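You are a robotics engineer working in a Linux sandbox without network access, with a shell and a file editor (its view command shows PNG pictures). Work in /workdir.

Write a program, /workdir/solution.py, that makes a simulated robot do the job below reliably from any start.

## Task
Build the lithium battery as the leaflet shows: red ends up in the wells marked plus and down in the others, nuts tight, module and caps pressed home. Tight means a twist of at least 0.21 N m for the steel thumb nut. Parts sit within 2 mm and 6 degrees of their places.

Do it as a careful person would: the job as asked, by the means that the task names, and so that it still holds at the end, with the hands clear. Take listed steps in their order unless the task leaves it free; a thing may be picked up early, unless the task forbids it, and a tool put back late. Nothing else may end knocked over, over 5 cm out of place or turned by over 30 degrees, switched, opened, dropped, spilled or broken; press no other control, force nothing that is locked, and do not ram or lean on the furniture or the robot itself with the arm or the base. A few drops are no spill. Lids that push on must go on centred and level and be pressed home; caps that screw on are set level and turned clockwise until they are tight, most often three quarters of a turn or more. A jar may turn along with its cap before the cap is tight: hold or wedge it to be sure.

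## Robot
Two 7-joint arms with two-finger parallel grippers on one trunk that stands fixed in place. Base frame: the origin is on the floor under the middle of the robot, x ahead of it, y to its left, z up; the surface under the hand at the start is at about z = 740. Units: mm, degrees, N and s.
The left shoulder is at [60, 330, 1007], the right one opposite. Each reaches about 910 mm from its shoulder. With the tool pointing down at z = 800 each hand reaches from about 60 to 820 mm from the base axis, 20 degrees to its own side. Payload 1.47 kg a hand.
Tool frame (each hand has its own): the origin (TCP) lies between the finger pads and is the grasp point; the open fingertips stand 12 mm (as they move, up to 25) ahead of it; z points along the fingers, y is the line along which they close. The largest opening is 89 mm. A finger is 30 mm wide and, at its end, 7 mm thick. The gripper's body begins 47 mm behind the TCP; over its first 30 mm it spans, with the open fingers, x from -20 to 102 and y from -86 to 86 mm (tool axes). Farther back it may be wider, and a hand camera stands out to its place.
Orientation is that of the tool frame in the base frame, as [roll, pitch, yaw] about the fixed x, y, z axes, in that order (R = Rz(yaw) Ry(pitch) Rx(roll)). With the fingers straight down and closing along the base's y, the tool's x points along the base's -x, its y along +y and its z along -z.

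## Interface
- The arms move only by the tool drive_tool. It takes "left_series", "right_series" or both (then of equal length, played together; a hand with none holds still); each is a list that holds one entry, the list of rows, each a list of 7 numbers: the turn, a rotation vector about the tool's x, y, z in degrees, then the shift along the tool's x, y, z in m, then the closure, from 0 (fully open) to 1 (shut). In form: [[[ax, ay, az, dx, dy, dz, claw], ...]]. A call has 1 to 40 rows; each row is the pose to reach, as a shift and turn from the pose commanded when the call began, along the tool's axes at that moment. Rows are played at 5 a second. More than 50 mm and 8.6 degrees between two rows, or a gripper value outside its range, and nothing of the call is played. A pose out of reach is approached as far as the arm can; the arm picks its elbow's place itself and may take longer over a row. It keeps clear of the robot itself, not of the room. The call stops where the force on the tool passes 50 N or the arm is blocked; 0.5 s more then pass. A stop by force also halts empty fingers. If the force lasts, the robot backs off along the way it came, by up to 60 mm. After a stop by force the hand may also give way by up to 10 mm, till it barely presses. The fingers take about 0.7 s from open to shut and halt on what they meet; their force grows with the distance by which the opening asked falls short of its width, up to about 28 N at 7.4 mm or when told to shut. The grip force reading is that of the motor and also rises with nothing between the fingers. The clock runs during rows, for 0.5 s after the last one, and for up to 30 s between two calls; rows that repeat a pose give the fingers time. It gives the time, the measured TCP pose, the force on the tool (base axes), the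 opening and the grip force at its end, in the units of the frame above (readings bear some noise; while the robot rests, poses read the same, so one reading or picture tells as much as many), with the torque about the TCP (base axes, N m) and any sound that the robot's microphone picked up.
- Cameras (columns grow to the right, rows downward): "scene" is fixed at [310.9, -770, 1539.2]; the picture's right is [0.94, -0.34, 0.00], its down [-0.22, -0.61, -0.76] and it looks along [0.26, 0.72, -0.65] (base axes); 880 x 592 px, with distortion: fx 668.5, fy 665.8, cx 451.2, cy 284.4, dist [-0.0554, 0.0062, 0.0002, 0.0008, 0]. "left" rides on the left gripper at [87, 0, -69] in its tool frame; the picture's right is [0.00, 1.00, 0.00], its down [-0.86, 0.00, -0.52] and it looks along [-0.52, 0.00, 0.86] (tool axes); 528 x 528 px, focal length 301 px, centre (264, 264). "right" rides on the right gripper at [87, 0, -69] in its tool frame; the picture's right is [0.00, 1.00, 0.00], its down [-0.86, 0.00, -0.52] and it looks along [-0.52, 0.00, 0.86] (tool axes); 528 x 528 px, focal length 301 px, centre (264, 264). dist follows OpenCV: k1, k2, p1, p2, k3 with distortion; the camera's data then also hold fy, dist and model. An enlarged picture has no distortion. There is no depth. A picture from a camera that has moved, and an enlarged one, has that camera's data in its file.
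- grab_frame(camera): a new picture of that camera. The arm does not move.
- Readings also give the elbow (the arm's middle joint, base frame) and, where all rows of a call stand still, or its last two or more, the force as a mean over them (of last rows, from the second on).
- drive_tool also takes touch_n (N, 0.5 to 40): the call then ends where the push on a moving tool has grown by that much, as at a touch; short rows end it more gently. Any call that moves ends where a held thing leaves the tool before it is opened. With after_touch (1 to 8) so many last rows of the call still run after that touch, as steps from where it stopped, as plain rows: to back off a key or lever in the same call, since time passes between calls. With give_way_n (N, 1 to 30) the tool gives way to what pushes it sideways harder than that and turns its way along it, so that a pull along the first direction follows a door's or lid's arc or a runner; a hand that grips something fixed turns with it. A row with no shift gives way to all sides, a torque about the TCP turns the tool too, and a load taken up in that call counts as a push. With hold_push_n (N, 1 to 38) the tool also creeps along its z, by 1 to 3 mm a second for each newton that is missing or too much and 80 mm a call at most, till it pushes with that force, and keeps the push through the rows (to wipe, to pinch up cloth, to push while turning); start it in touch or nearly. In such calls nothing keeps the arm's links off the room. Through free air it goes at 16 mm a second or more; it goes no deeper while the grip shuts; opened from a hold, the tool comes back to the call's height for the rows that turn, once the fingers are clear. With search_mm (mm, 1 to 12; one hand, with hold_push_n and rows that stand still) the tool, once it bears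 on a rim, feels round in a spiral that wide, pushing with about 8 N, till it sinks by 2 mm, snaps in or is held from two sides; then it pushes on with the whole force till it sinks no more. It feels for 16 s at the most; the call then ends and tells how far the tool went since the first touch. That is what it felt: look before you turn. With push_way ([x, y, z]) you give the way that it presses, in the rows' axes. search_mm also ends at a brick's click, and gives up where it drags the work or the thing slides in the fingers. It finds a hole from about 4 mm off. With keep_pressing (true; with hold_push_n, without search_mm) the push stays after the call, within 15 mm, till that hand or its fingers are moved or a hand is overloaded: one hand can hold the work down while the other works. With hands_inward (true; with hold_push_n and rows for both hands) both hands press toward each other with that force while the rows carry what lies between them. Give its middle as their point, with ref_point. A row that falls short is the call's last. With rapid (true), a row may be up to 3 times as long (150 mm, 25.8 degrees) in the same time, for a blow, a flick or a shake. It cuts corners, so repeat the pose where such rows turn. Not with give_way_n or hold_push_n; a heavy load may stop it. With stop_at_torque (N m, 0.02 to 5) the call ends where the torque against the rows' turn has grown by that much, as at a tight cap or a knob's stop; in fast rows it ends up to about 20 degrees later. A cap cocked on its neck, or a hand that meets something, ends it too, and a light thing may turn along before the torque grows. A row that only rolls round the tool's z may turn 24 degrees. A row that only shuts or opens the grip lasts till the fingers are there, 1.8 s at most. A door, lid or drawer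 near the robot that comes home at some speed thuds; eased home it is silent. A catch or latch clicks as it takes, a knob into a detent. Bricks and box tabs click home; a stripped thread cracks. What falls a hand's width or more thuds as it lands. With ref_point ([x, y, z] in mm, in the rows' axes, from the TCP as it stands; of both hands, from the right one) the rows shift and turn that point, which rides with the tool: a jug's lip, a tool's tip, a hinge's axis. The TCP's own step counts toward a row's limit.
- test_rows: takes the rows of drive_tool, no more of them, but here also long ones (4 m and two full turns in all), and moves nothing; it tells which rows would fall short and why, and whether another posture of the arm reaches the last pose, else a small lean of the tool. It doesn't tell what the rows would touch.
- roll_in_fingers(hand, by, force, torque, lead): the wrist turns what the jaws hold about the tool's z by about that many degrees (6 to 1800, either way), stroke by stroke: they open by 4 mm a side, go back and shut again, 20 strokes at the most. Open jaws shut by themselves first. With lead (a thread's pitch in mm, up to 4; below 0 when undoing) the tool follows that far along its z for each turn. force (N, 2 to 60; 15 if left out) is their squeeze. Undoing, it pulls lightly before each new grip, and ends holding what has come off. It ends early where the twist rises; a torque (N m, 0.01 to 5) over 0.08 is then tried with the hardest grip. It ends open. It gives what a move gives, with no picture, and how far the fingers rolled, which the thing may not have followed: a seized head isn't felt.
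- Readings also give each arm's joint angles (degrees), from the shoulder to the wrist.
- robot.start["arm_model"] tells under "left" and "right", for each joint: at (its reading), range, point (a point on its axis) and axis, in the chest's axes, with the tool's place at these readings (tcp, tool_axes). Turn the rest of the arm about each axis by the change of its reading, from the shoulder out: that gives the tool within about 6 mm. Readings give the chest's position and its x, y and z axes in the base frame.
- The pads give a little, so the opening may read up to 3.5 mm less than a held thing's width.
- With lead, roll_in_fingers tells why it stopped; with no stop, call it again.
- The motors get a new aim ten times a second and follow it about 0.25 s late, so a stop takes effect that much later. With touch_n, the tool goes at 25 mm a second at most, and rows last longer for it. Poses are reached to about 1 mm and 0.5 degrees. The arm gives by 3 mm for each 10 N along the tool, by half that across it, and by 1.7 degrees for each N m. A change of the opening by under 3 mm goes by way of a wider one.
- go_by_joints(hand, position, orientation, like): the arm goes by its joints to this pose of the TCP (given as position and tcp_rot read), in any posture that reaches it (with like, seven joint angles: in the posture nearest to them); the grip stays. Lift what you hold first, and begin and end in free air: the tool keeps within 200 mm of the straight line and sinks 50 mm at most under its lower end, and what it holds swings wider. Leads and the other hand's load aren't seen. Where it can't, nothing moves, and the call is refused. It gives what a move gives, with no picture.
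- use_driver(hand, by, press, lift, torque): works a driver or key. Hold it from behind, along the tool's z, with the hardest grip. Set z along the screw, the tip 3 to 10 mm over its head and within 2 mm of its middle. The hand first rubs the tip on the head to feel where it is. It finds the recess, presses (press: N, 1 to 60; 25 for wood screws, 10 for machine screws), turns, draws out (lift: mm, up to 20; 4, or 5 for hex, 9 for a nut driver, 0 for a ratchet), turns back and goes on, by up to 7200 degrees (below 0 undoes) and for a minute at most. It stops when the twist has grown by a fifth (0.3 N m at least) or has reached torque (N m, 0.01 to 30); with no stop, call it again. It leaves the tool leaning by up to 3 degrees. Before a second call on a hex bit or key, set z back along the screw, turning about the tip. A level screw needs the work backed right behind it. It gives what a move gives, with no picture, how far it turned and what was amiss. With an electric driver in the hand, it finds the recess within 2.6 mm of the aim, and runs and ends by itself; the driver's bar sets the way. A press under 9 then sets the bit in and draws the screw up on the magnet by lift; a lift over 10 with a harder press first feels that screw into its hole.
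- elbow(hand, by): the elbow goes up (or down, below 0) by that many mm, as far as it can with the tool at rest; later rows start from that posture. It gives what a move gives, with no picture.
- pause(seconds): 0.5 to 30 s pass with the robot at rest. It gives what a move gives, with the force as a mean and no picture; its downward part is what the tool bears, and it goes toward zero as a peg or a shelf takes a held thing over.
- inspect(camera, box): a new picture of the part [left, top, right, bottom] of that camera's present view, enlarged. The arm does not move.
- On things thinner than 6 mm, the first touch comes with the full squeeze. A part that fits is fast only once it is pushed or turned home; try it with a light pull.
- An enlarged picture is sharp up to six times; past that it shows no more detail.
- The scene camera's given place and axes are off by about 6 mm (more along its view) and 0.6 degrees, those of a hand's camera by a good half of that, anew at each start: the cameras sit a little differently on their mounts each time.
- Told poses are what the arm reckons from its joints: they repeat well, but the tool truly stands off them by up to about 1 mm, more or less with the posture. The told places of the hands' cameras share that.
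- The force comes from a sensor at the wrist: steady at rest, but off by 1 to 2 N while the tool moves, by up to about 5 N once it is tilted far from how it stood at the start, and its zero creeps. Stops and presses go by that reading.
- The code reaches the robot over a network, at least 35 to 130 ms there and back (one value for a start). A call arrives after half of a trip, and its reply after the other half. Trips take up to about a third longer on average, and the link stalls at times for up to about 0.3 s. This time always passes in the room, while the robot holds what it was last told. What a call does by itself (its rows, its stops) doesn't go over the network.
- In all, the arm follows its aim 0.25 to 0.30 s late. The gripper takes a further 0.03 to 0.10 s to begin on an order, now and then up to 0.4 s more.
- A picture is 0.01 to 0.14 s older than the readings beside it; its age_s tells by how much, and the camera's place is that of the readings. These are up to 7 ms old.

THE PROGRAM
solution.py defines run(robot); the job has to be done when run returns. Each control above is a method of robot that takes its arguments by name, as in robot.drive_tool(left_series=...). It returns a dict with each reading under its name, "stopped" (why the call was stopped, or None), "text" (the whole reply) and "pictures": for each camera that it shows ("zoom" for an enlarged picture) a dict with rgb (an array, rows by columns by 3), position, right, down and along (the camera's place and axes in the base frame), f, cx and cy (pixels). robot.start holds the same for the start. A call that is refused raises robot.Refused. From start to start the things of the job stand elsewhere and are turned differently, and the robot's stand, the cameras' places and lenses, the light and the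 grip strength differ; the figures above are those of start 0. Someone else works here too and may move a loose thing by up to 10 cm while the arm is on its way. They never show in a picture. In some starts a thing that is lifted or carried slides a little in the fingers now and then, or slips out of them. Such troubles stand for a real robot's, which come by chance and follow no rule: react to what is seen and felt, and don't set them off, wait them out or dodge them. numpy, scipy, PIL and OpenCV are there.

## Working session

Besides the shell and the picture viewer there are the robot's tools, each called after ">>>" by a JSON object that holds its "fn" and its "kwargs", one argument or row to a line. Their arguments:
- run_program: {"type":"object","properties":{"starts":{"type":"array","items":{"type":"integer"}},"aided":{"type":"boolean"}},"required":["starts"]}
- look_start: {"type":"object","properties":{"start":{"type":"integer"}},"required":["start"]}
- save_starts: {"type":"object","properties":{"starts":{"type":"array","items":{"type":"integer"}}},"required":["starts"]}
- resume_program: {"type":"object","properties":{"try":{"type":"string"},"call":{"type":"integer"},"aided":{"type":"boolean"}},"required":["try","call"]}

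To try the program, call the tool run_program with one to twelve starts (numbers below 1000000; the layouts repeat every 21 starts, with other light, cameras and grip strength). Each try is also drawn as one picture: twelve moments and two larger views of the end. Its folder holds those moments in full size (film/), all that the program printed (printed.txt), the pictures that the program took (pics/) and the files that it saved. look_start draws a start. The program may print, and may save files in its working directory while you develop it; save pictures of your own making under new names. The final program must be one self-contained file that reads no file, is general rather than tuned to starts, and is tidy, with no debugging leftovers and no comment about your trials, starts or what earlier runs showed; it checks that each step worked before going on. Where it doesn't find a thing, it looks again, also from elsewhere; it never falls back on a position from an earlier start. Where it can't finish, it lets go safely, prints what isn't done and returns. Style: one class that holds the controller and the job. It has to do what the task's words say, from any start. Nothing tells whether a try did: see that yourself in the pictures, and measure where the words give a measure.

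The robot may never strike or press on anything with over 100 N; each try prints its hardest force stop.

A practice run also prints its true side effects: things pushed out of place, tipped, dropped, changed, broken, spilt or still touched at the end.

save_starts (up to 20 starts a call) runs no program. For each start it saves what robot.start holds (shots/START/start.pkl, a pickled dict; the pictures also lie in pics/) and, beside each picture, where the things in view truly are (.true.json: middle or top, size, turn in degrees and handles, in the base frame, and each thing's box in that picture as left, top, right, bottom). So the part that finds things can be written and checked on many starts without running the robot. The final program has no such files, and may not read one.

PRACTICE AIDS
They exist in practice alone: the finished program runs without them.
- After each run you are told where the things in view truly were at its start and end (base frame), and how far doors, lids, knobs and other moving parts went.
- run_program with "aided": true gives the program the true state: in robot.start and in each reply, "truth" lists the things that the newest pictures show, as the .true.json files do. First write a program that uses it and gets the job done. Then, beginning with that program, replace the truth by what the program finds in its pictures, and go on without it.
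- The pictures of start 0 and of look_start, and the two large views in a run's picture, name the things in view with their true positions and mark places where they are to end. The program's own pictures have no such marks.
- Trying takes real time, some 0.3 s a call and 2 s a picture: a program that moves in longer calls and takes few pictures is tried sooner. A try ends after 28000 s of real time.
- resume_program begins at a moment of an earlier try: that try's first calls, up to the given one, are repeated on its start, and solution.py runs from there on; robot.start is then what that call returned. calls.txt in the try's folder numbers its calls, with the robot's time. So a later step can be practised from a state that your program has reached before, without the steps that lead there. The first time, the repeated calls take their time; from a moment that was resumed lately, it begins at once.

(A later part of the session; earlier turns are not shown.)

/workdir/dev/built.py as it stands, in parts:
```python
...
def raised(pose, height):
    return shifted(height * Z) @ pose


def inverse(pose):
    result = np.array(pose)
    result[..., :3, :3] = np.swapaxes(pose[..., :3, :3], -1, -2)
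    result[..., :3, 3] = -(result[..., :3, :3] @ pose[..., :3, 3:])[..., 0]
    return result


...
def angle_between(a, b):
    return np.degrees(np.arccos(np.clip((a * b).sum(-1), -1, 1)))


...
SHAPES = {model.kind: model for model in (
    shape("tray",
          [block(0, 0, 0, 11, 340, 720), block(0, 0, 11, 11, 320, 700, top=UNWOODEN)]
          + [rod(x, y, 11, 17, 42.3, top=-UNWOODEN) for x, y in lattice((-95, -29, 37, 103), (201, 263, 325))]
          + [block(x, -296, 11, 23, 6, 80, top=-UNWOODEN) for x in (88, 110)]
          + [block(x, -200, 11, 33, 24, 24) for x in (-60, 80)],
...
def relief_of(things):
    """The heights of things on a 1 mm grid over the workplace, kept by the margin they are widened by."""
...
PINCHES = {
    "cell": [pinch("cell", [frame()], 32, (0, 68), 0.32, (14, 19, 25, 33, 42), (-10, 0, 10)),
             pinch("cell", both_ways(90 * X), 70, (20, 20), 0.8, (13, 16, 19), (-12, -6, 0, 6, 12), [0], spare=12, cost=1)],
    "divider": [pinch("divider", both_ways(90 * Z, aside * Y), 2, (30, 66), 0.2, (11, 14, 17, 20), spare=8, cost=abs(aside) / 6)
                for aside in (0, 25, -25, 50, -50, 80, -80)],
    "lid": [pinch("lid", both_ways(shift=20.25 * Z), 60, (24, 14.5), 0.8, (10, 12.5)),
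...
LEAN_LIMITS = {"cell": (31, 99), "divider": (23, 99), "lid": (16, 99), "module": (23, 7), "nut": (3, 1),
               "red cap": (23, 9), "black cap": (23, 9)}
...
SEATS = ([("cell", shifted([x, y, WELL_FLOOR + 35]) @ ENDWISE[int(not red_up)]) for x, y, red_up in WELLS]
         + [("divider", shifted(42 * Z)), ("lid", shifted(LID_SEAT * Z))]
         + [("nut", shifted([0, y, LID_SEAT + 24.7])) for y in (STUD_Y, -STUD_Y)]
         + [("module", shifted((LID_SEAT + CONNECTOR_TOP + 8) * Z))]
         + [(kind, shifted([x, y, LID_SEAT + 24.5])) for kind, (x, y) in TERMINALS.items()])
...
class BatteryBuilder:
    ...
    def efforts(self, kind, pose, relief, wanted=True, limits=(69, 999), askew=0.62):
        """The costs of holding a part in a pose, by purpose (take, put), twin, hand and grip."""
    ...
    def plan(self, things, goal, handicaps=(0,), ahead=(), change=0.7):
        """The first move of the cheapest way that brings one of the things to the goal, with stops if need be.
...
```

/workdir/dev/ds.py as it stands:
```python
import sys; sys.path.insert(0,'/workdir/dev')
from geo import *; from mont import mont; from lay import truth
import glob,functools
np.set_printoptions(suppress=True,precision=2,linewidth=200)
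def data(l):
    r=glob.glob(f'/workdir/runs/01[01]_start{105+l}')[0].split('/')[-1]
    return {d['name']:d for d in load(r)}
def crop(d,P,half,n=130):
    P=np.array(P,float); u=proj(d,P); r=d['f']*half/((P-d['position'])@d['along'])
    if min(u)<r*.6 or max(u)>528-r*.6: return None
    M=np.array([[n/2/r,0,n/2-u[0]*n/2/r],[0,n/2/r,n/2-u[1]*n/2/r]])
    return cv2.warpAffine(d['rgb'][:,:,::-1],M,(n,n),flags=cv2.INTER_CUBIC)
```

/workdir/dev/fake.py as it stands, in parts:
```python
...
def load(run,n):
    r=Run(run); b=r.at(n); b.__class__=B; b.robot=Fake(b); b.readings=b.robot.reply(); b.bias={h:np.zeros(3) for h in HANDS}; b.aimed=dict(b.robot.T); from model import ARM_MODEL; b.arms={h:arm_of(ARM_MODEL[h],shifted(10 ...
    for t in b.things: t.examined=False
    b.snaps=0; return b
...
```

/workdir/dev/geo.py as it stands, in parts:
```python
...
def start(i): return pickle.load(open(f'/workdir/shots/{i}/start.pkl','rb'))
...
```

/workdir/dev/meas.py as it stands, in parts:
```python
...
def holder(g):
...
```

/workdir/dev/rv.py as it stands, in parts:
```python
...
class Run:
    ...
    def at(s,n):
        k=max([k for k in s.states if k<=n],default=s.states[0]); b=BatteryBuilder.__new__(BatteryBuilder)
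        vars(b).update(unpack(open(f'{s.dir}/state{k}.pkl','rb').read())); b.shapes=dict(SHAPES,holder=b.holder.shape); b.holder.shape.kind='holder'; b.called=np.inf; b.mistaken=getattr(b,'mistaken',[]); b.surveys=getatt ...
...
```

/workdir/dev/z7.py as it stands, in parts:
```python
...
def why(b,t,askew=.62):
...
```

```bash
cd /workdir; cat dev/z7.py dev/rv.py dev/build.py dev/trace.py dev/ed.py; cat dev/t11.py; cat dev/fake.py
```

```text
from rv import *
def why(b,t,askew=.62):
  rel=b.relief_without(t); kind,pose=t.kind,t.pose
  for w in PINCHES[kind]:
    for hand in HANDS:
      arm=b.arms[hand]; T=(b.twins(kind,pose)[:,None]@w.grips).reshape(-1,4,4); P=w.points
      T=T[(T[:,2,2]<-.35)&(abs(T[:,2,1])<askew)]; s=f'  {w.width} {hand} {len(T)}'
      for n,f in (('ik',lambda T:np.isfinite(postures(arm,T))[:,0]),('ikup',lambda T:np.isfinite(postures(arm,raised(T,b.lift(kind,pose))))[:,0]),('tips',lambda T:clearance(rel,T,P.tips,2)>1.5),('fing',lambda T:clearance(rel,T,P.fingers,2)>1.5),('links',lambda T:clearance(rel,T,P.front,5)>3),('body',lambda T:clearance(rel,T,P.back,10)>5),('room',lambda T:b.room(hand,postures(arm,T),rel)>0)):
        if len(T): T=T[f(T)]; s+=f' {n} {len(T)}'+(f'({angle_between(T[:,:3,2],-Z).min():.0f}-{angle_between(T[:,:3,2],-Z).max():.0f})' if len(T) and n=='room' else '')
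      print(s)
def case(f):
    run,n,pose,cells=pickle.load(open(f,'rb')); b=Run(run).at(n); b.failures=[]
    b.things=[t for t in b.things if t.kind!='cell']+[Record(kind='cell',shape=SHAPES['cell'],pose=p,examined=True,quality=1,seen=1) for _,p in cells]; return b,b.things[-1],b.holder.pose@SEATS[12-b.to_come['cell']][1]
if __name__=='__main__':
  for f in sys.argv[1:]:
    b,t,goal=case(f); print(f,(t.pose-b.holder.pose)[:3,3].round(),t.pose[:3,2].round(2),'holder',b.holder.pose[:2,3].round(),'seated',12-b.to_come['cell'],'leaflet',[(u.pose-b.holder.pose)[:2,3].round() for u in b.of_kind('leaflet')],[(u.kind,(u.pose-t.pose)[:2,3].round()) for u in b.things if u is not t and length((u.pose-t.pose)[:2,3])<90 and u.kind in PINCHES]); why(b,t)
"""replay views of a traced run"""
import sys,os; sys.path.insert(0,'/workdir/dev')
os.environ.setdefault('OMP_NUM_THREADS','1'); os.environ.setdefault('OPENBLAS_NUM_THREADS','1')
from off import *
import io,zlib
def unpack(data):
    class U(pickle.Unpickler):
        def persistent_load(s,k): return SHAPES[k] if isinstance(k,str) else PINCHES[k[0]][k[1]]
    return U(io.BytesIO(zlib.decompress(data))).load()
class Run:
    def __init__(s,name):
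        s.dir=(glob.glob(f'/workdir/runs/{name}')+glob.glob('/workdir/runs/%s_start%s'%tuple((name.split('_')+[0])[:2]))+glob.glob(f'/workdir/runs/{name}*'))[0]; s.views={}; s.follows=[]; f=open(s.dir+'/fits.pkl','rb')
        while True:
            try: r=pickle.load(f)
            except Exception: break
            if r[0]=='view': s.views[r[1]]=r[2:]
            else: s.follows.append(r[1:])
        s.states=sorted(int(p.split('state')[-1][:-4]) for p in glob.glob(s.dir+'/state*.pkl'))
    def at(s,n):
        k=max([k for k in s.states if k<=n],default=s.states[0]); b=BatteryBuilder.__new__(BatteryBuilder)
        vars(b).update(unpack(open(f'{s.dir}/state{k}.pkl','rb').read())); b.shapes=dict(SHAPES,holder=b.holder.shape); b.holder.shape.kind='holder'; b.called=np.inf; b.mistaken=getattr(b,'mistaken',[]); b.surveys=getattr(b,'surveys',1); b.holder.shape.fallen=False; b.to_come={k:b.to_come[k] for k in COUNTS}; [vars(t.shape).update(haunt=getattr(t.shape,'haunt',None),core=getattr(t.shape,'core',t.shape.hull*.7)) for t in b.things]; b.brink=getattr(b,"brink",b.walls[0]-640); b.walls=np.array([b.brink+700,b.holder.pose[1,3]+655]); b.seated=getattr(b,'seated',SEATS[:19-sum(b.to_come[k] for k in FALLEN)]); return b
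    def rgb(s,n): return cv2.imread(f'{s.dir}/v{n}.jpg')
    def view(s,b,n):
        pic,hand,tool,gap=s.views[n]; v=b.make_view(dict(pic,rgb=s.rgb(n)[:,:,::-1]),hand,tool,gap); v.n=n; v.tool=tool; return v
    def fits(s,n,kind=None): return [f for f in s.follows if n in f[0] and kind in (None,f[1])]
    def overlay(s,n):
        b=s.at(n); last={}
        for f in s.fits(n): last[(f[1],*(f[2][:2,3]//12))]=f; b.mount=f[4]
        b.things=[Record(kind=f[1],shape=b.shapes[f[1]],pose=f[3]) for f in last.values()]
        im=show(b,s.view(b,n),b.things); cv2.putText(im,str(n),(4,20),0,.7,(255,255,255),2); return im
def sheet(ims,cols,size=None,name='a'):
    ims=[cv2.resize(i,(size,size),interpolation=cv2.INTER_AREA) if size else i for i in ims]; cv2.imwrite(f'/workdir/view/{name}.png',mont(ims,cols))
if __name__=='__main__':
    r=Run(sys.argv[1]); ns=[int(a) for a in sys.argv[2:] if a.isdigit()]
    sheet([r.rgb(n) if 'raw' in sys.argv else r.overlay(n) for n in ns],min(3,len(ns)),420 if len(ns)>2 else None)
import sys,glob,base64
src=''.join(open(f).read() for f in sorted(glob.glob('/workdir/src/*.py')))
open('/workdir/dev/built.py','w').write(src)
if 'final' not in sys.argv:
    tr=open('/workdir/dev/trace.py').read()
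    for a in sys.argv[1:]:
        if a.endswith('.pkl'): tr=tr.replace('_STATE = None','_STATE = %r'%base64.b64encode(open(a,'rb').read()).decode())
        if a.endswith('.py'): tr+=open(a).read()
    src+=tr
open('/workdir/solution.py','w').write(src); compile(src,'solution.py','exec'); print('built',len(src.splitlines()),'lines')


# ======================= DEV TRACE (not part of the final program) =======================
import pickle as _pk, time as _tm, traceback as _tb, base64 as _b64, zlib as _zl, sys as _sys
np.set_printoptions(suppress=True, precision=2, linewidth=200)
_LOG = open('trace.txt', 'w', buffering=1)
_STATE = None
def _log(*a): print(*a, file=_LOG)
def _rig(F): return f"{F[:3,3].round(1)} {turn_of(F).round(1)}"
def _txt(r): return ' | '.join(l for l in r['text'].split('\n') if l.strip() and not l.startswith(('left_', 'right_', 'chest', 'time_s', 'truth', 'left joints', 'right joints', 'stopped', 'zoom', 'picture', 'head pan')))[:260]
def _pack(b):
    d = {k: v for k, v in vars(b).items() if k not in ('robot', 'readings', 'shapes', '_fits')}
    names = {id(v): k for k, v in SHAPES.items()}
    class P(_pk.Pickler):
        def persistent_id(s, o):
            if id(o) in names: return names[id(o)]
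            for k, ways in PINCHES.items() if isinstance(o, Record) else ():
                for i, w in enumerate(ways):
                    if w is o: return (k, i)
    import io; f = io.BytesIO(); P(f).dump(d); return _zl.compress(f.getvalue())
def _unpack(data):
    import io
    class U(_pk.Unpickler):
        def persistent_load(s, k): return SHAPES[k] if isinstance(k, str) else PINCHES[k[0]][k[1]]
    return U(io.BytesIO(_zl.decompress(data))).load()
_Plain = BatteryBuilder
class BatteryBuilder(_Plain):
    def __init__(self, robot):
        self._fits = open('fits.pkl', 'wb'); self._recovering = False
        if _STATE:
            vars(self).update(_unpack(_b64.b64decode(_STATE))); self.robot, self.readings = robot, dict(robot.start)
            self.holder.shape.kind = 'holder'; self._resumed = True; self._np = 0; self.called = time.monotonic(); self.offered = getattr(self, 'offered', False); self.mistaken = getattr(self, 'mistaken', [])
            self._recovering = False; self.holder.shape.fallen = False; self.walls = np.array([self.brink + 700, self.holder.pose[1, 3] + 655]); self.seated = getattr(self, 'seated', SEATS[:19 - sum(self.to_come[k] for k in FALLEN)])
            self.to_come = {k: self.to_come[k] for k in COUNTS}; [vars(t.shape).update(haunt=getattr(t.shape,'haunt',None),core=getattr(t.shape,'core',t.shape.hull*.7)) for t in self.things]
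            for t in self.things: t.examined = getattr(t, 'examined', False); t.shape.fallen = getattr(t.shape, 'fallen', False)
        else:
            self._n = 0; self._np = 0; self._resumed = False; super().__init__(robot)
    def call(self, control, aim=None, may_stop=False, **a):
        self._n += 1
        try: r = super().call(control, aim, may_stop, **a)
        except Trouble as t:
            _log(f"  #{self._n} {control} TROUBLE {t} at {self.tool()[:3,3].round()} :: {_txt(self.readings)}"); raise
        if control == 'inspect':
            self._np += 1; self._pic = r['pictures']['zoom']
        elif control != 'pause' or _txt(r):
            o = {k: v for k, v in a.items() if not k.endswith('series') and k not in ('hand', 'position', 'orientation', 'like', 'push_way', 'ref_point')}
            n = len(a.get(self.hand + '_series', [[]])[0])
            _log(f"  #{self._n} t{r['time_s']:.0f} {self.hand[0]} {control[:5]}{n or ''} {self.tool()[:3,3].round(1)} g{self.read('finger_gap'):.1f} F{self.read('ft_force')} Mz{self.read('moment')[2]:.2f} {o or ''} {'STOP ' + str(r['stopped'])[:50] if r['stopped'] else ''} {_txt(r)}")
        return r
    def look(self, *a):
        v = super().look(*a); v.n = self._n
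        cv2.imwrite(f'v{self._n}.jpg', self._pic['rgb'][:, :, ::-1], [cv2.IMWRITE_JPEG_QUALITY, 96])
        _pk.dump(('view', self._n, {k: x for k, x in self._pic.items() if k != 'rgb'}, self.hand, self.tool(), float(self.read('finger_gap'))), self._fits)
        self._fits.flush(); return v
    def follow(self, thing, views, *a, **k):
        before = thing.pose; r = super().follow(thing, views, *a, **k)
        _pk.dump(('follow', [v.n for v in views], thing.kind, before, thing.pose, dict(self.mount)), self._fits)
        if r is False or thing.kind == 'holder' or (self.load and thing is self.load.thing) or length((thing.pose - before)[:3, 3]) > 3 or thing is getattr(self, '_target', None) or not any(t is thing for t in self.things):
            _log(f"    follow {thing.kind} {r} q{thing.quality:.2f} n{thing.seen} d{(thing.pose - before)[:3, 3].round(1)} r{turn_of(thing.pose @ inverse(before)).round(1)} at {thing.pose[:3,3].round(1)} v{[v.n for v in views][:3]}")
        return r
    def check_load(self, views):
        t = self.load.thing; before = t.pose; self._qs = []; super().check_load(views)
        _pk.dump(('follow', [v.n for v in views], t.kind, before, t.pose, dict(self.mount)), self._fits)
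        _log(f"    LOAD {t.kind} q{np.array(self._qs)} d{(t.pose - before)[:3, 3].round(1)} r{turn_of(t.pose @ inverse(before)).round(1)} v{[v.n for v in views]}")
    def fit(self, things, *a, **k):
        super().fit(things, *a, **k); self._qs = getattr(self, '_qs', [])[-5:] + [things[0].quality]
    def search(self, model, views, *a):
        kind = model[0].kind + '+' * (model[0].step < 3.5) + '*' * model[-1].fallen; t0 = _tm.process_time(); r = super().search(model, views, *a)
        _log(f"    search {kind} v{[v.n for v in views][:3]} {_tm.process_time() - t0:.1f}s:", '; '.join(f"{t.pose[:3,3].round(1)} t{angle_between(t.pose[:3,2], Z):.0f} q{t.quality:.2f} n{t.seen}{'*' * t.shape.fallen}" for t in r)); return r
    def plan(self, things, *a, **k):
        t0 = _tm.process_time(); m = super().plan(things, *a, **k); A, B = m.start @ m.grip, m.end @ m.grip; self._target = m.thing
        _log(f"PLAN {things[0].kind} {m.hand} final={m.final} cost{m.cost:.1f} {m.start[:3,3].round()}->{m.end[:3,3].round()} lean {angle_between(A[:3,2],-Z):.0f}/{angle_between(B[:3,2],-Z):.0f} w{m.way.width} grip{inverse(m.grip)[:3,3].round(1)} {_tm.process_time() - t0:.1f}s"); return m
    def save(self, what):
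        open(f'state{self._n}.pkl', 'wb').write(_pack(self)); _log(f"== {what} call {self._n} t{self.readings['time_s']:.0f} done {len(self.done)} MB{__import__('resource').getrusage(0).ru_maxrss // 1024}")
    def persist(self, step, *a):
        if step.__name__ not in ('make_room', 'find_parts'): self.save(f"{step.__name__} {a[0] if a and isinstance(a[0], str) else ''}")
        return super().persist(step, *a)
    def gauge_nut(self, seat):
        r = super().gauge_nut(seat); _log(f"GAUGE {r[0]} gap {r[1]:.2f}"); return r
    def recover(self, trouble):
        _log(f"!! RECOVER {trouble}"); self.save('recover'); self._recovering = True; return super().recover(trouble)
    def find_station(self):
        if not self._resumed: super().find_station(); _log('mounts', *[_rig(m) for m in self.mount.values()], 'holder', _rig(self.holder.pose), 'bias', self.bias, [e.pose[:3, 3] for e in self.eye.values()])
    def unfold(self):
        if not self._resumed: super().unfold()
    def find_parts(self):
        if not self._resumed or self._recovering: super().find_parts()
    def examine(self, thing):
        super().examine(thing); _log(f"EXAMINED {thing.kind} {thing.pose[:3,3].round(1)} t{angle_between(thing.pose[:3,2], Z):.0f} q{thing.quality:.2f}")
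    def low_way(self, tool, relief):
        t0 = _tm.process_time(); w = super().low_way(tool, relief); h = placed(w @ self.load.pose, self.load.thing.shape.hull)[..., 2].min(1) - 751
        if len(w) > 4: _log(f"    WAY n{len(w)} top{h.max():.0f} mean{h.mean():.0f} {'' if self.fits_arm(w, relief).all() else 'HIGH'} {_tm.process_time() - t0:.1f}s")
        return w
    def carry_to(self, tool, above):
        super().carry_to(tool, above); J = self.read('joint angles')
        if abs(J[2]) > 6: _log('    JOINTS', J)
    def twist(self):
        r = super().twist(); _log(f"TWIST {r:.2f}"); return r
    def survey(self):
        r = super().survey(); _log('survey', self.surveys, {k: len(self.of_kind(k)) - n for k, n in self.to_come.items() if len(self.of_kind(k)) != n}, 'MB', __import__('resource').getrusage(0).ru_maxrss // 1024); return r
    def build(self):
        try: super().build()
        except BaseException: _tb.print_exc(file=_LOG); print('CRASH', _tb.format_exc()[-300:])
        self.save('end')
import glob
def rep(old,new,count=1):
    hits=[f for f in sorted(glob.glob('/workdir/src/*.py')) if old in open(f).read()]
    assert len(hits)==1 and (open(hits[0]).read().count(old)==count),(hits,old[:80])
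    s=open(hits[0]).read(); open(hits[0],'w').write(s.replace(old,new))
def method(name,new):
    """replace a whole method (with decorator) by new text"""
    import re
    for f in sorted(glob.glob('/workdir/src/*.py')):
        s=open(f).read()
        m=re.search(r'(    @staticmethod\n)?    def %s\(.*?(?=\n\n    def |\n\n    @|\n\n    # ---|\n\n\ndef |\n*\Z)'%name,s,re.S)
        if m: open(f,'w').write(s[:m.start()]+new.strip('\n')+s[m.end():] if new else s[:m.start()]+s[m.end():].lstrip('\n')); return
    raise KeyError(name)
"""kinematic run of the whole job on the surveyed layouts"""
from fake import *
from model import ARM_MODEL
class C(B):
    def examine(s,t):
        s.use_nearer(t.pose[:3,3])
        for w in ((50,0),(-50,0)): s.aim(t.pose[:3,3],250,*w,t)
        t.examined=True
    def plan(s,things,*a,**k):
        t0=time.time(); m=super().plan(things,*a,**k); kind=things[0].kind; A,E=m.start@m.grip,m.end@m.grip
        hold=[c for w in PINCHES[kind] for g,c in zip(w.grips,w.costs) if np.array_equal(g,m.grip)][0]
        txt=f"{m.hand[0]}{angle_between(A[:3,2],-Z):.0f}/{angle_between(E[:3,2],-Z):.0f}"+(f"w{m.way.width:.0f}" if m.way.width!=PINCHES[kind][0].width else '')+(f"h{hold:.1f}" if hold>.7 else '')
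        s.picks+=1
        if txt not in ('l0/0','r0/0') or not m.final or s.out[-1:]==['>']: s.out+=[('' if s.out[-1:]==['>'] else ' '+('EARLY' if 'ahead' in k else '')+(kind[:3]+':')*(kind!='cell'))+txt]+['>']*(not m.final and 'ahead' not in k)
        return m
    def go(s,joints,tool=None):
        path=np.linspace(s.read('joint angles'),joints,20); s.worst=min(s.worst,s.room(s.hand,path,relief_of([])).min()); s.close=min(s.close,s.spacing(s.hand,path).min()); super().go(joints,tool)
    def search(s,*a): return []
    def low_way(s,tool,relief):
        t0=time.time(); w=super().low_way(tool,relief); P=w@s.load.pose; h=placed(P,s.load.thing.shape.hull)[...,2].min(1)-751
        ok=s.fits_arm(w,relief).all(); J=postures(s.arms[s.hand],w,slack=3)
        s.rises.append(f"{s.load.thing.kind[:3]}{h.max():.0f}/{h.mean():.0f}n{len(w)}"+'HIGH'*(not ok)+(f"J{abs(np.diff(J,axis=0)).max():.0f}" if ok and abs(np.diff(J,axis=0)).max()>12 else '')); s.tt=max(getattr(s,'tt',0),time.time()-t0)
        im=cv2.cvtColor(np.clip((relief[0]-735)*2.2,0,255).astype('B'),cv2.COLOR_GRAY2BGR)
        for p,z in zip(P[:,:2,3]-GRID_ORIGIN,h): cv2.circle(im,(int(p[1]),int(p[0])),4,(0,255,0) if z<20 else (0,255,255) if z<50 else (0,0,255),-1)
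        c=(s.holder.pose[:2,3]-GRID_ORIGIN).astype(int); s.ims.append(cv2.resize(im[c[0]-300:c[0]+240,c[1]-450:c[1]+480][::-1,::-1],None,fx=.34,fy=.34,interpolation=cv2.INTER_AREA)); return w
    def persist(s,step,*a):
        try: step(*a)
        except Trouble as t:
            s.out.append(f' !!{t}!!'); s.load=None
            if step.__name__=='bring': s.forget(s.of_kind(a[0])[0]); s.attach(a[0],a[1])
def ready(l):
    b=C.__new__(C); b.mount={h:np.eye(4) for h in HANDS}; b.things=[Record(kind=k,shape=SHAPES[k],pose=p,examined=False) for k,p in pickle.load(open(f'/workdir/dev/sv{l}.pkl','rb'))]
    b.arms={h:arm_of(ARM_MODEL[h],shifted(1007.1*Z)) for h in HANDS}; b.eye=Run('023_2').at(0).eye; b.robot=Fake(b); b.readings=b.robot.reply(); b.bias={h:np.zeros(3) for h in HANDS}; b.aimed=dict(b.robot.T)
    b.settled=True; b.offered=False; b.called=np.inf; b.snaps=0; b.hand='right'; b.opening={h:WIDEST for h in HANDS}; b.to_come=dict(COUNTS); b.load=None; b.holder=b.of_kind('holder')[0]
    b.walls=b.holder.pose[:2,3]+(355,575); b.failures=[]; b.seated=[]; b.brink=b.holder.pose[0,3]-285; b.mistaken=[]; b.surveys=0; b.done=[]; b.out=[]; b.picks=0; b.rises=[]; b.ims=[]; b.worst=b.close=999; return b
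if __name__=='__main__':
  for l in map(int,sys.argv[1:]):
    b=ready(l); t0=time.time(); lid=b.of_kind('lid')[0]
    for hand in HANDS[::-1]:
        b.use(hand)
        for t,h,ti in ((lid, 90, 7), (lid, 0, 0), (b.holder, 0, 38), (lid, -90, 7)): b.aim(t.pose[:3,3]+20*Z,330,h,ti,t)
    for _ in range(5): b.persist(b.survey)
    b.surveys=1
    for name,*step in b.steps(): b.persist(*step)
    b.rest()
    print(l,b.holder.pose[:2,3].round(),b.picks,f'picks {time.time()-t0:.0f}s room {b.worst:.0f} space {b.close:.0f}',''.join(b.out),'\n',' '.join(b.rises),f'{b.tt:.1f}s',flush=True); sheet(b.ims,4,name=f'w{l}')
"""kinematic smoke test: no vision, no physics"""
from rv import *
import built
class Fake:
    class Refused(Exception): pass
    def __init__(s,b): s.b=b; s.T={h:tool_of(b.arms[h],b.arms[h].rest) for h in HANDS}; s.gap={h:88.9 for h in HANDS}; s.n=0; s.m=0; s.q={}
    def reply(s,stopped=None,text=''):
        r=dict(stopped=stopped,text=text,time_s=s.n); s.n+=1
        for h in HANDS:
            r.update({h+'_position':s.T[h][:3,3],h+'_tcp_rot':Rotation.from_matrix(s.T[h][:3,:3]).as_euler('xyz',degrees=True),h+'_ft_force':[0,0,0],h+'_moment':[0,0,s.m],h+'_finger_gap':s.gap[h],h+'_joint angles':postures(s.b.arms[h],s.T[h])})
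        return r
    def pause(s,seconds): return s.reply()
    def go_by_joints(s,hand,position,orientation,like):
        s.T[hand]=shifted(position); s.T[hand][:3,:3]=Rotation.from_euler('xyz',orientation,degrees=True).as_matrix(); return s.reply()
    def drive_tool(s,**k):
        import json; json.dumps(k)
        h=s.b.hand; rows=np.array(k[h+'_series'][0]); assert 1<=len(rows)<=40,len(rows)
        d=np.diff(np.r_[np.zeros((1,7)),rows],axis=0); assert length(d[:,3:6]).max()<.05 and length(d[:,:3]).max()<(24 if not rows[:,:2].any() else 8.6),d
        s.T[h]=s.T[h]@frame(rows[-1,:3],rows[-1,3:6]*1000); s.gap[h]=max(88.9*(1-rows[-1,6]),getattr(s.b,'_w',0))
        s.m=s.m+.1 if rows[-1,2]==3 else 0
        return s.reply('stop' if k.get('touch_n')==3 or k.get("stop_at_torque")==.2 else None)
class B(BatteryBuilder):
    def look(s,*a): return None
    def follow(s,t,*a,**k): t.quality=1; t.seen=99; return True
    def examine(s,t): t.examined=True; return t
    def check_load(s,v): pass
    def plan(s,*a,**k): m=super().plan(*a,**k); s._w=m.way.width; return m
    def gauge_nut(s,seat):
        c,g=super().gauge_nut(seat); s._g=4-getattr(s,'_g',0); return c,s._g
    def recover(s,t): raise RuntimeError(t)
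    def find_station(s): pass
    def find_parts(s): pass
def load(run,n):
    r=Run(run); b=r.at(n); b.__class__=B; b.robot=Fake(b); b.readings=b.robot.reply(); b.bias={h:np.zeros(3) for h in HANDS}; b.aimed=dict(b.robot.T); from model import ARM_MODEL; b.arms={h:arm_of(ARM_MODEL[h],shifted(1007.1*Z)) for h in HANDS}; b.settled=True; b.offered=False; b.called=time.monotonic()
    for t in b.things: t.examined=False
    b.snaps=0; return b
if __name__=='__main__':
    b=load('018',814); b.done=b.steps()[:24]; b.build(); print(b.done[24:],b.robot.n)
```

```bash
cd /workdir; cat dev/off.py | head -30; python3 dev/build.py; cat > dev/z9.py <<'EOF'
from z7 import *
b=Run('027_174').at(544); b.failures=[]
pose=pickle.load(open('/tmp/div174.pkl','rb')); print(type(pose))
pose=getattr(pose,'pose',pose)
print((pose-b.holder.pose)[:3,3].round(), pose[:3,:3].round(2), b.holder.pose[:3,3])
t=Record(kind='divider',shape=SHAPES['divider'],pose=pose,examined=True,quality=1,seen=100); b.things=[u for u in b.things if u.kind!='divider']+[t]
why(b,t,.87)
goal=raised(b.holder.pose@dict(SEATS)['divider'],6)
try:
    m=b.plan([t],goal); print(m.hand,m.final,m.cost,inverse(m.grip)[:3,3],angle_between((m.start@m.grip)[:3,2],-Z))
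except Trouble as e: print(e)
EOF
cd dev; python3 z9.py
```

```text
"""offline harness"""
import sys; sys.path.insert(0,'/workdir/dev')
from ds import *
import time
src=''.join(open(f).read() for f in sorted(glob.glob('/workdir/src/*.py')))
open('/workdir/dev/built.py','w').write(src)
from built import *
def toolof(d):
    p,r=d['tcp'][d['hand']]; F=np.eye(4); F[:3,:3]=Rotation.from_euler('xyz',r,degrees=True).as_matrix(); F[:3,3]=p; return F
def bare():
    b=BatteryBuilder.__new__(BatteryBuilder); b.mount={h:np.eye(4) for h in HANDS}; b.things=[]; b.seated=[]; b.brink=-np.inf; b.shapes=dict(SHAPES); b.called=np.inf; b.mistaken=getattr(b,'mistaken',[]); b.surveys=getattr(b,'surveys',1); return b
def mk(b,d,gap=88.8):
    v=b.make_view(d,d['hand'],toolof(d),gap); v.name=d['name']; return v
def thing(kind,pose): return Record(kind=kind,shape=SHAPES[kind],pose=pose)
def show(b,v,things,gamma=.7):
    im=(255*(np.clip(np.nan_to_num(np.exp(v.image)-10,nan=90),0,255)/255)**gamma).astype('B')[:,:,::-1].copy()
    for t in things:
        m=b.unhidden(t,v,b.things)
        if not m.any(): continue
        P,O,off,st,px=b.match_edges(t,v,.8,m)
        uv=b.pixels(v,placed(inverse(b.camera(v)),P)); ok=st*(abs(off)<.45+1.2*px)>.5
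        for u,o in zip(uv,ok): cv2.circle(im,tuple((u*16).astype(int).tolist()),20,(0,255,0) if o else (255,0,255),-1,cv2.LINE_AA,4)
    return im
def desc(t): return f"{t.kind} {t.pose[:3,3]} {turn_of(t.pose)} q{t.quality:.2f} n{t.seen}"
def rigid(F): return np.r_[F[:3,3],turn_of(F)]
built 1950 lines
<class 'numpy.ndarray'>
[  56. -133.   25.] [[-0.56 -0.7  -0.44]
 [ 0.38 -0.69  0.61]
 [-0.73  0.17  0.66]] [536.27 -89.77 750.99]
  2 left 168 ik 28 ikup 28 tips 0
  2 right 168 ik 78 ikup 70 tips 0
  2 left 160 ik 28 ikup 28 tips 7 fing 0
  2 right 160 ik 80 ikup 68 tips 1 fing 0
  2 left 160 ik 28 ikup 28 tips 7 fing 0
  2 right 160 ik 80 ikup 68 tips 1 fing 0
  2 left 176 ik 38 ikup 38 tips 26 fing 14 links 0
  2 right 176 ik 75 ikup 62 tips 46 fing 17 links 0
  2 left 176 ik 38 ikup 38 tips 26 fing 14 links 0
  2 right 176 ik 75 ikup 62 tips 46 fing 17 links 0
  2 left 168 ik 34 ikup 34 tips 32 fing 32 links 16 body 16 room 16(49-57)
  2 right 168 ik 63 ikup 53 tips 49 fing 48 links 6 body 6 room 6(47-48)
  2 left 168 ik 34 ikup 34 tips 32 fing 32 links 16 body 16 room 16(49-57)
  2 right 168 ik 63 ikup 53 tips 49 fing 48 links 6 body 6 room 6(47-48)
no way was found to bring the divider to its place
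```

```bash
cd /workdir/dev; cat >> z9.py <<'EOF'
relief=relief_of([u for u in b.things if u is not t])
fin=b.efforts('divider',goal,relief,limits=LEAN_LIMITS['divider'])[0].min(0); st=b.efforts('divider',t.pose,relief)[0].min(0)
k=0
for w in PINCHES['divider']:
    n=len(w.grips); f=fin[:,k:k+n]; s=st[:,k:k+n]; k+=n
    print(n,np.isfinite(f).sum(1),np.isfinite(s).sum(1),[ (angle_between(g[:3,2],-Z).round(),inverse(g)[:3,3].round()) for g in w.grips[np.isfinite(s).any(0)]][:20])
print([(u.kind,(u.pose-b.holder.pose)[:3,3].round()) for u in b.things])
EOF
python3 z9.py | tail -9
```

```text
no way was found to bring the divider to its place
168 [20 24] [0 0] []
160 [8 8] [0 0] []
160 [8 8] [0 0] []
224 [10 10] [0 0] []
224 [10 10] [0 0] []
240 [20 22] [16  6] [(np.float64(15.0), array([72., -0., 70.])), (np.float64(15.0), array([72., -0., 67.])), (np.float64(22.0), array([67., -0., 80.])), (np.float64(22.0), array([66., -0., 77.])), (np.float64(22.0), array([66., -0., 74.])), (np.float64(22.0), array([66., -0., 71.])), (np.float64(52.0), array([-33.,   0., 109.])), (np.float64(52.0), array([-34.,   0., 106.])), (np.float64(52.0), array([-34.,   0., 103.])), (np.float64(52.0), array([-35.,   0., 100.])), (np.float64(45.0), array([-44.,   0., 104.])), (np.float64(45.0), array([-44.,   0., 101.])), (np.float64(45.0), array([-44.,   0.,  98.])), (np.float64(45.0), array([-44.,   0.,  95.])), (np.float64(38.0), array([-53.,   0.,  97.])), (np.float64(38.0), array([-53.,   0.,  94.])), (np.float64(38.0), array([-52.,   0.,  91.])), (np.float64(38.0), array([-52.,   0.,  88.])), (np.float64(30.0), array([-61.,   0.,  89.])), (np.float64(30.0), array([-60.,   0.,  86.]))]
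240 [20 22] [16  6] [(np.float64(52.0), array([-33.,   0., 109.])), (np.float64(52.0), array([-34.,   0., 106.])), (np.float64(52.0), array([-34.,   0., 103.])), (np.float64(52.0), array([-35.,   0., 100.])), (np.float64(45.0), array([-44.,   0., 104.])), (np.float64(45.0), array([-44.,   0., 101.])), (np.float64(45.0), array([-44.,   0.,  98.])), (np.float64(45.0), array([-44.,   0.,  95.])), (np.float64(38.0), array([-53.,   0.,  97.])), (np.float64(38.0), array([-53.,   0.,  94.])), (np.float64(38.0), array([-52.,   0.,  91.])), (np.float64(38.0), array([-52.,   0.,  88.])), (np.float64(30.0), array([-61.,   0.,  89.])), (np.float64(30.0), array([-60.,   0.,  86.])), (np.float64(30.0), array([-59.,   0.,  83.])), (np.float64(30.0), array([-59.,   0.,  80.])), (np.float64(15.0), array([72., -0., 70.])), (np.float64(15.0), array([72., -0., 67.])), (np.float64(22.0), array([67., -0., 80.])), (np.float64(22.0), array([66., -0., 77.]))]
[('holder', array([0., 0., 0.])), ('lid', array([-161.,   -0.,   -0.])), ('tray', array([-75.,   1., -11.])), ('leaflet', array([184.,  67., -10.])), ('module', array([  86., -253.,   18.])), ('red cap', array([-214., -379.,   -1.])), ('black cap', array([-104., -388.,   -1.])), ('nut', array([  89., -146.,   11.])), ('nut', array([-263., -147.,    2.])), ('divider', array([  56., -133.,   25.]))]
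```

```bash
cd /workdir/dev; cat >> z9.py <<'EOF'
print('----')
fin2=b.efforts('divider',goal,relief,limits=(69,99))[0].min(0)
G=np.concatenate([w.grips for w in PINCHES['divider']]); C=np.concatenate([w.costs for w in PINCHES['divider']])
for i in np.flatnonzero(np.isfinite(st).any(0))[:22]:
    g=G[i]; print(i,g[:3,3].round(),g[:3,2].round(2),g[:3,0].round(2),'hold%.1f'%C[i],st[:,i].round(1),fin[:,i].round(1),fin2[:,i].round(1))
EOF
python3 z9.py | sed -n '/----/,$p'
```

```text
----
968 [ 0. 88. 49.] [-0.   -0.26 -0.97] [-0.   -0.97  0.26] hold15.5 [ inf 13.8] [inf inf] [inf inf]
969 [ 0. 87. 46.] [-0.   -0.26 -0.97] [-0.   -0.97  0.26] hold13.9 [inf 13.] [inf inf] [inf inf]
972 [ 0. 93. 48.] [-0.   -0.38 -0.92] [-0.   -0.92  0.38] hold16.6 [ inf 13.3] [inf inf] [inf inf]
973 [ 0. 91. 46.] [-0.   -0.38 -0.92] [-0.   -0.92  0.38] hold14.5 [ inf 12.3] [inf inf] [inf inf]
974 [ 0. 89. 43.] [-0.   -0.38 -0.92] [-0.   -0.92  0.38] hold13.4 [ inf 13.2] [inf inf] [inf inf]
975 [ 0. 88. 40.] [-0.   -0.38 -0.92] [-0.   -0.92  0.38] hold13.1 [ inf 13.1] [inf inf] [inf inf]
1124 [  0. 107.  40.] [-0.   -0.79 -0.61] [ 0.    0.61 -0.79] hold17.9 [15.1  inf] [inf inf] [inf inf]
1125 [  0. 105.  38.] [-0.   -0.79 -0.61] [ 0.    0.61 -0.79] hold15.7 [13.9  inf] [inf inf] [inf inf]
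1126 [  0. 103.  35.] [-0.   -0.79 -0.61] [ 0.    0.61 -0.79] hold14.0 [13.1  inf] [inf inf] [inf inf]
1127 [  0. 101.  33.] [-0.   -0.79 -0.61] [ 0.    0.61 -0.79] hold13.2 [12.7  inf] [inf inf] [inf inf]
1128 [  0. 104.  43.] [-0.   -0.71 -0.71] [ 0.    0.71 -0.71] hold18.1 [14.7  inf] [inf inf] [inf inf]
1129 [  0. 102.  41.] [-0.   -0.71 -0.71] [ 0.    0.71 -0.71] hold15.8 [13.5  inf] [inf inf] [inf inf]
1130 [  0. 100.  38.] [-0.   -0.71 -0.71] [ 0.    0.71 -0.71] hold14.1 [12.7  inf] [inf inf] [inf inf]
1131 [ 0. 98. 36.] [-0.   -0.71 -0.71] [ 0.    0.71 -0.71] hold13.3 [12.2  inf] [inf inf] [inf inf]
1132 [  0. 101.  45.] [-0.   -0.61 -0.79] [ 0.    0.79 -0.61] hold17.8 [14.2  inf] [inf inf] [inf inf]
1133 [ 0. 99. 43.] [-0.   -0.61 -0.79] [ 0.    0.79 -0.61] hold15.6 [13.1  inf] [inf inf] [inf inf]
1134 [ 0. 97. 41.] [-0.   -0.61 -0.79] [ 0.    0.79 -0.61] hold14.0 [12.3  inf] [inf inf] [inf inf]
1135 [ 0. 95. 39.] [-0.   -0.61 -0.79] [ 0.    0.79 -0.61] hold13.2 [11.9  inf] [inf inf] [inf inf]
1136 [ 0. 98. 47.] [-0.   -0.5  -0.87] [ 0.    0.87 -0.5 ] hold17.3 [13.8  inf] [inf inf] [inf inf]
1137 [ 0. 95. 45.] [-0.   -0.5  -0.87] [ 0.    0.87 -0.5 ] hold15.2 [12.7  inf] [inf inf] [inf inf]
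1138 [ 0. 93. 43.] [-0.   -0.5  -0.87] [ 0.    0.87 -0.5 ] hold13.8 [12. inf] [inf inf] [inf inf]
1139 [ 0. 92. 40.] [-0.   -0.5  -0.87] [ 0.    0.87 -0.5 ] hold13.2 [11.7  inf] [inf inf] [inf inf]
```

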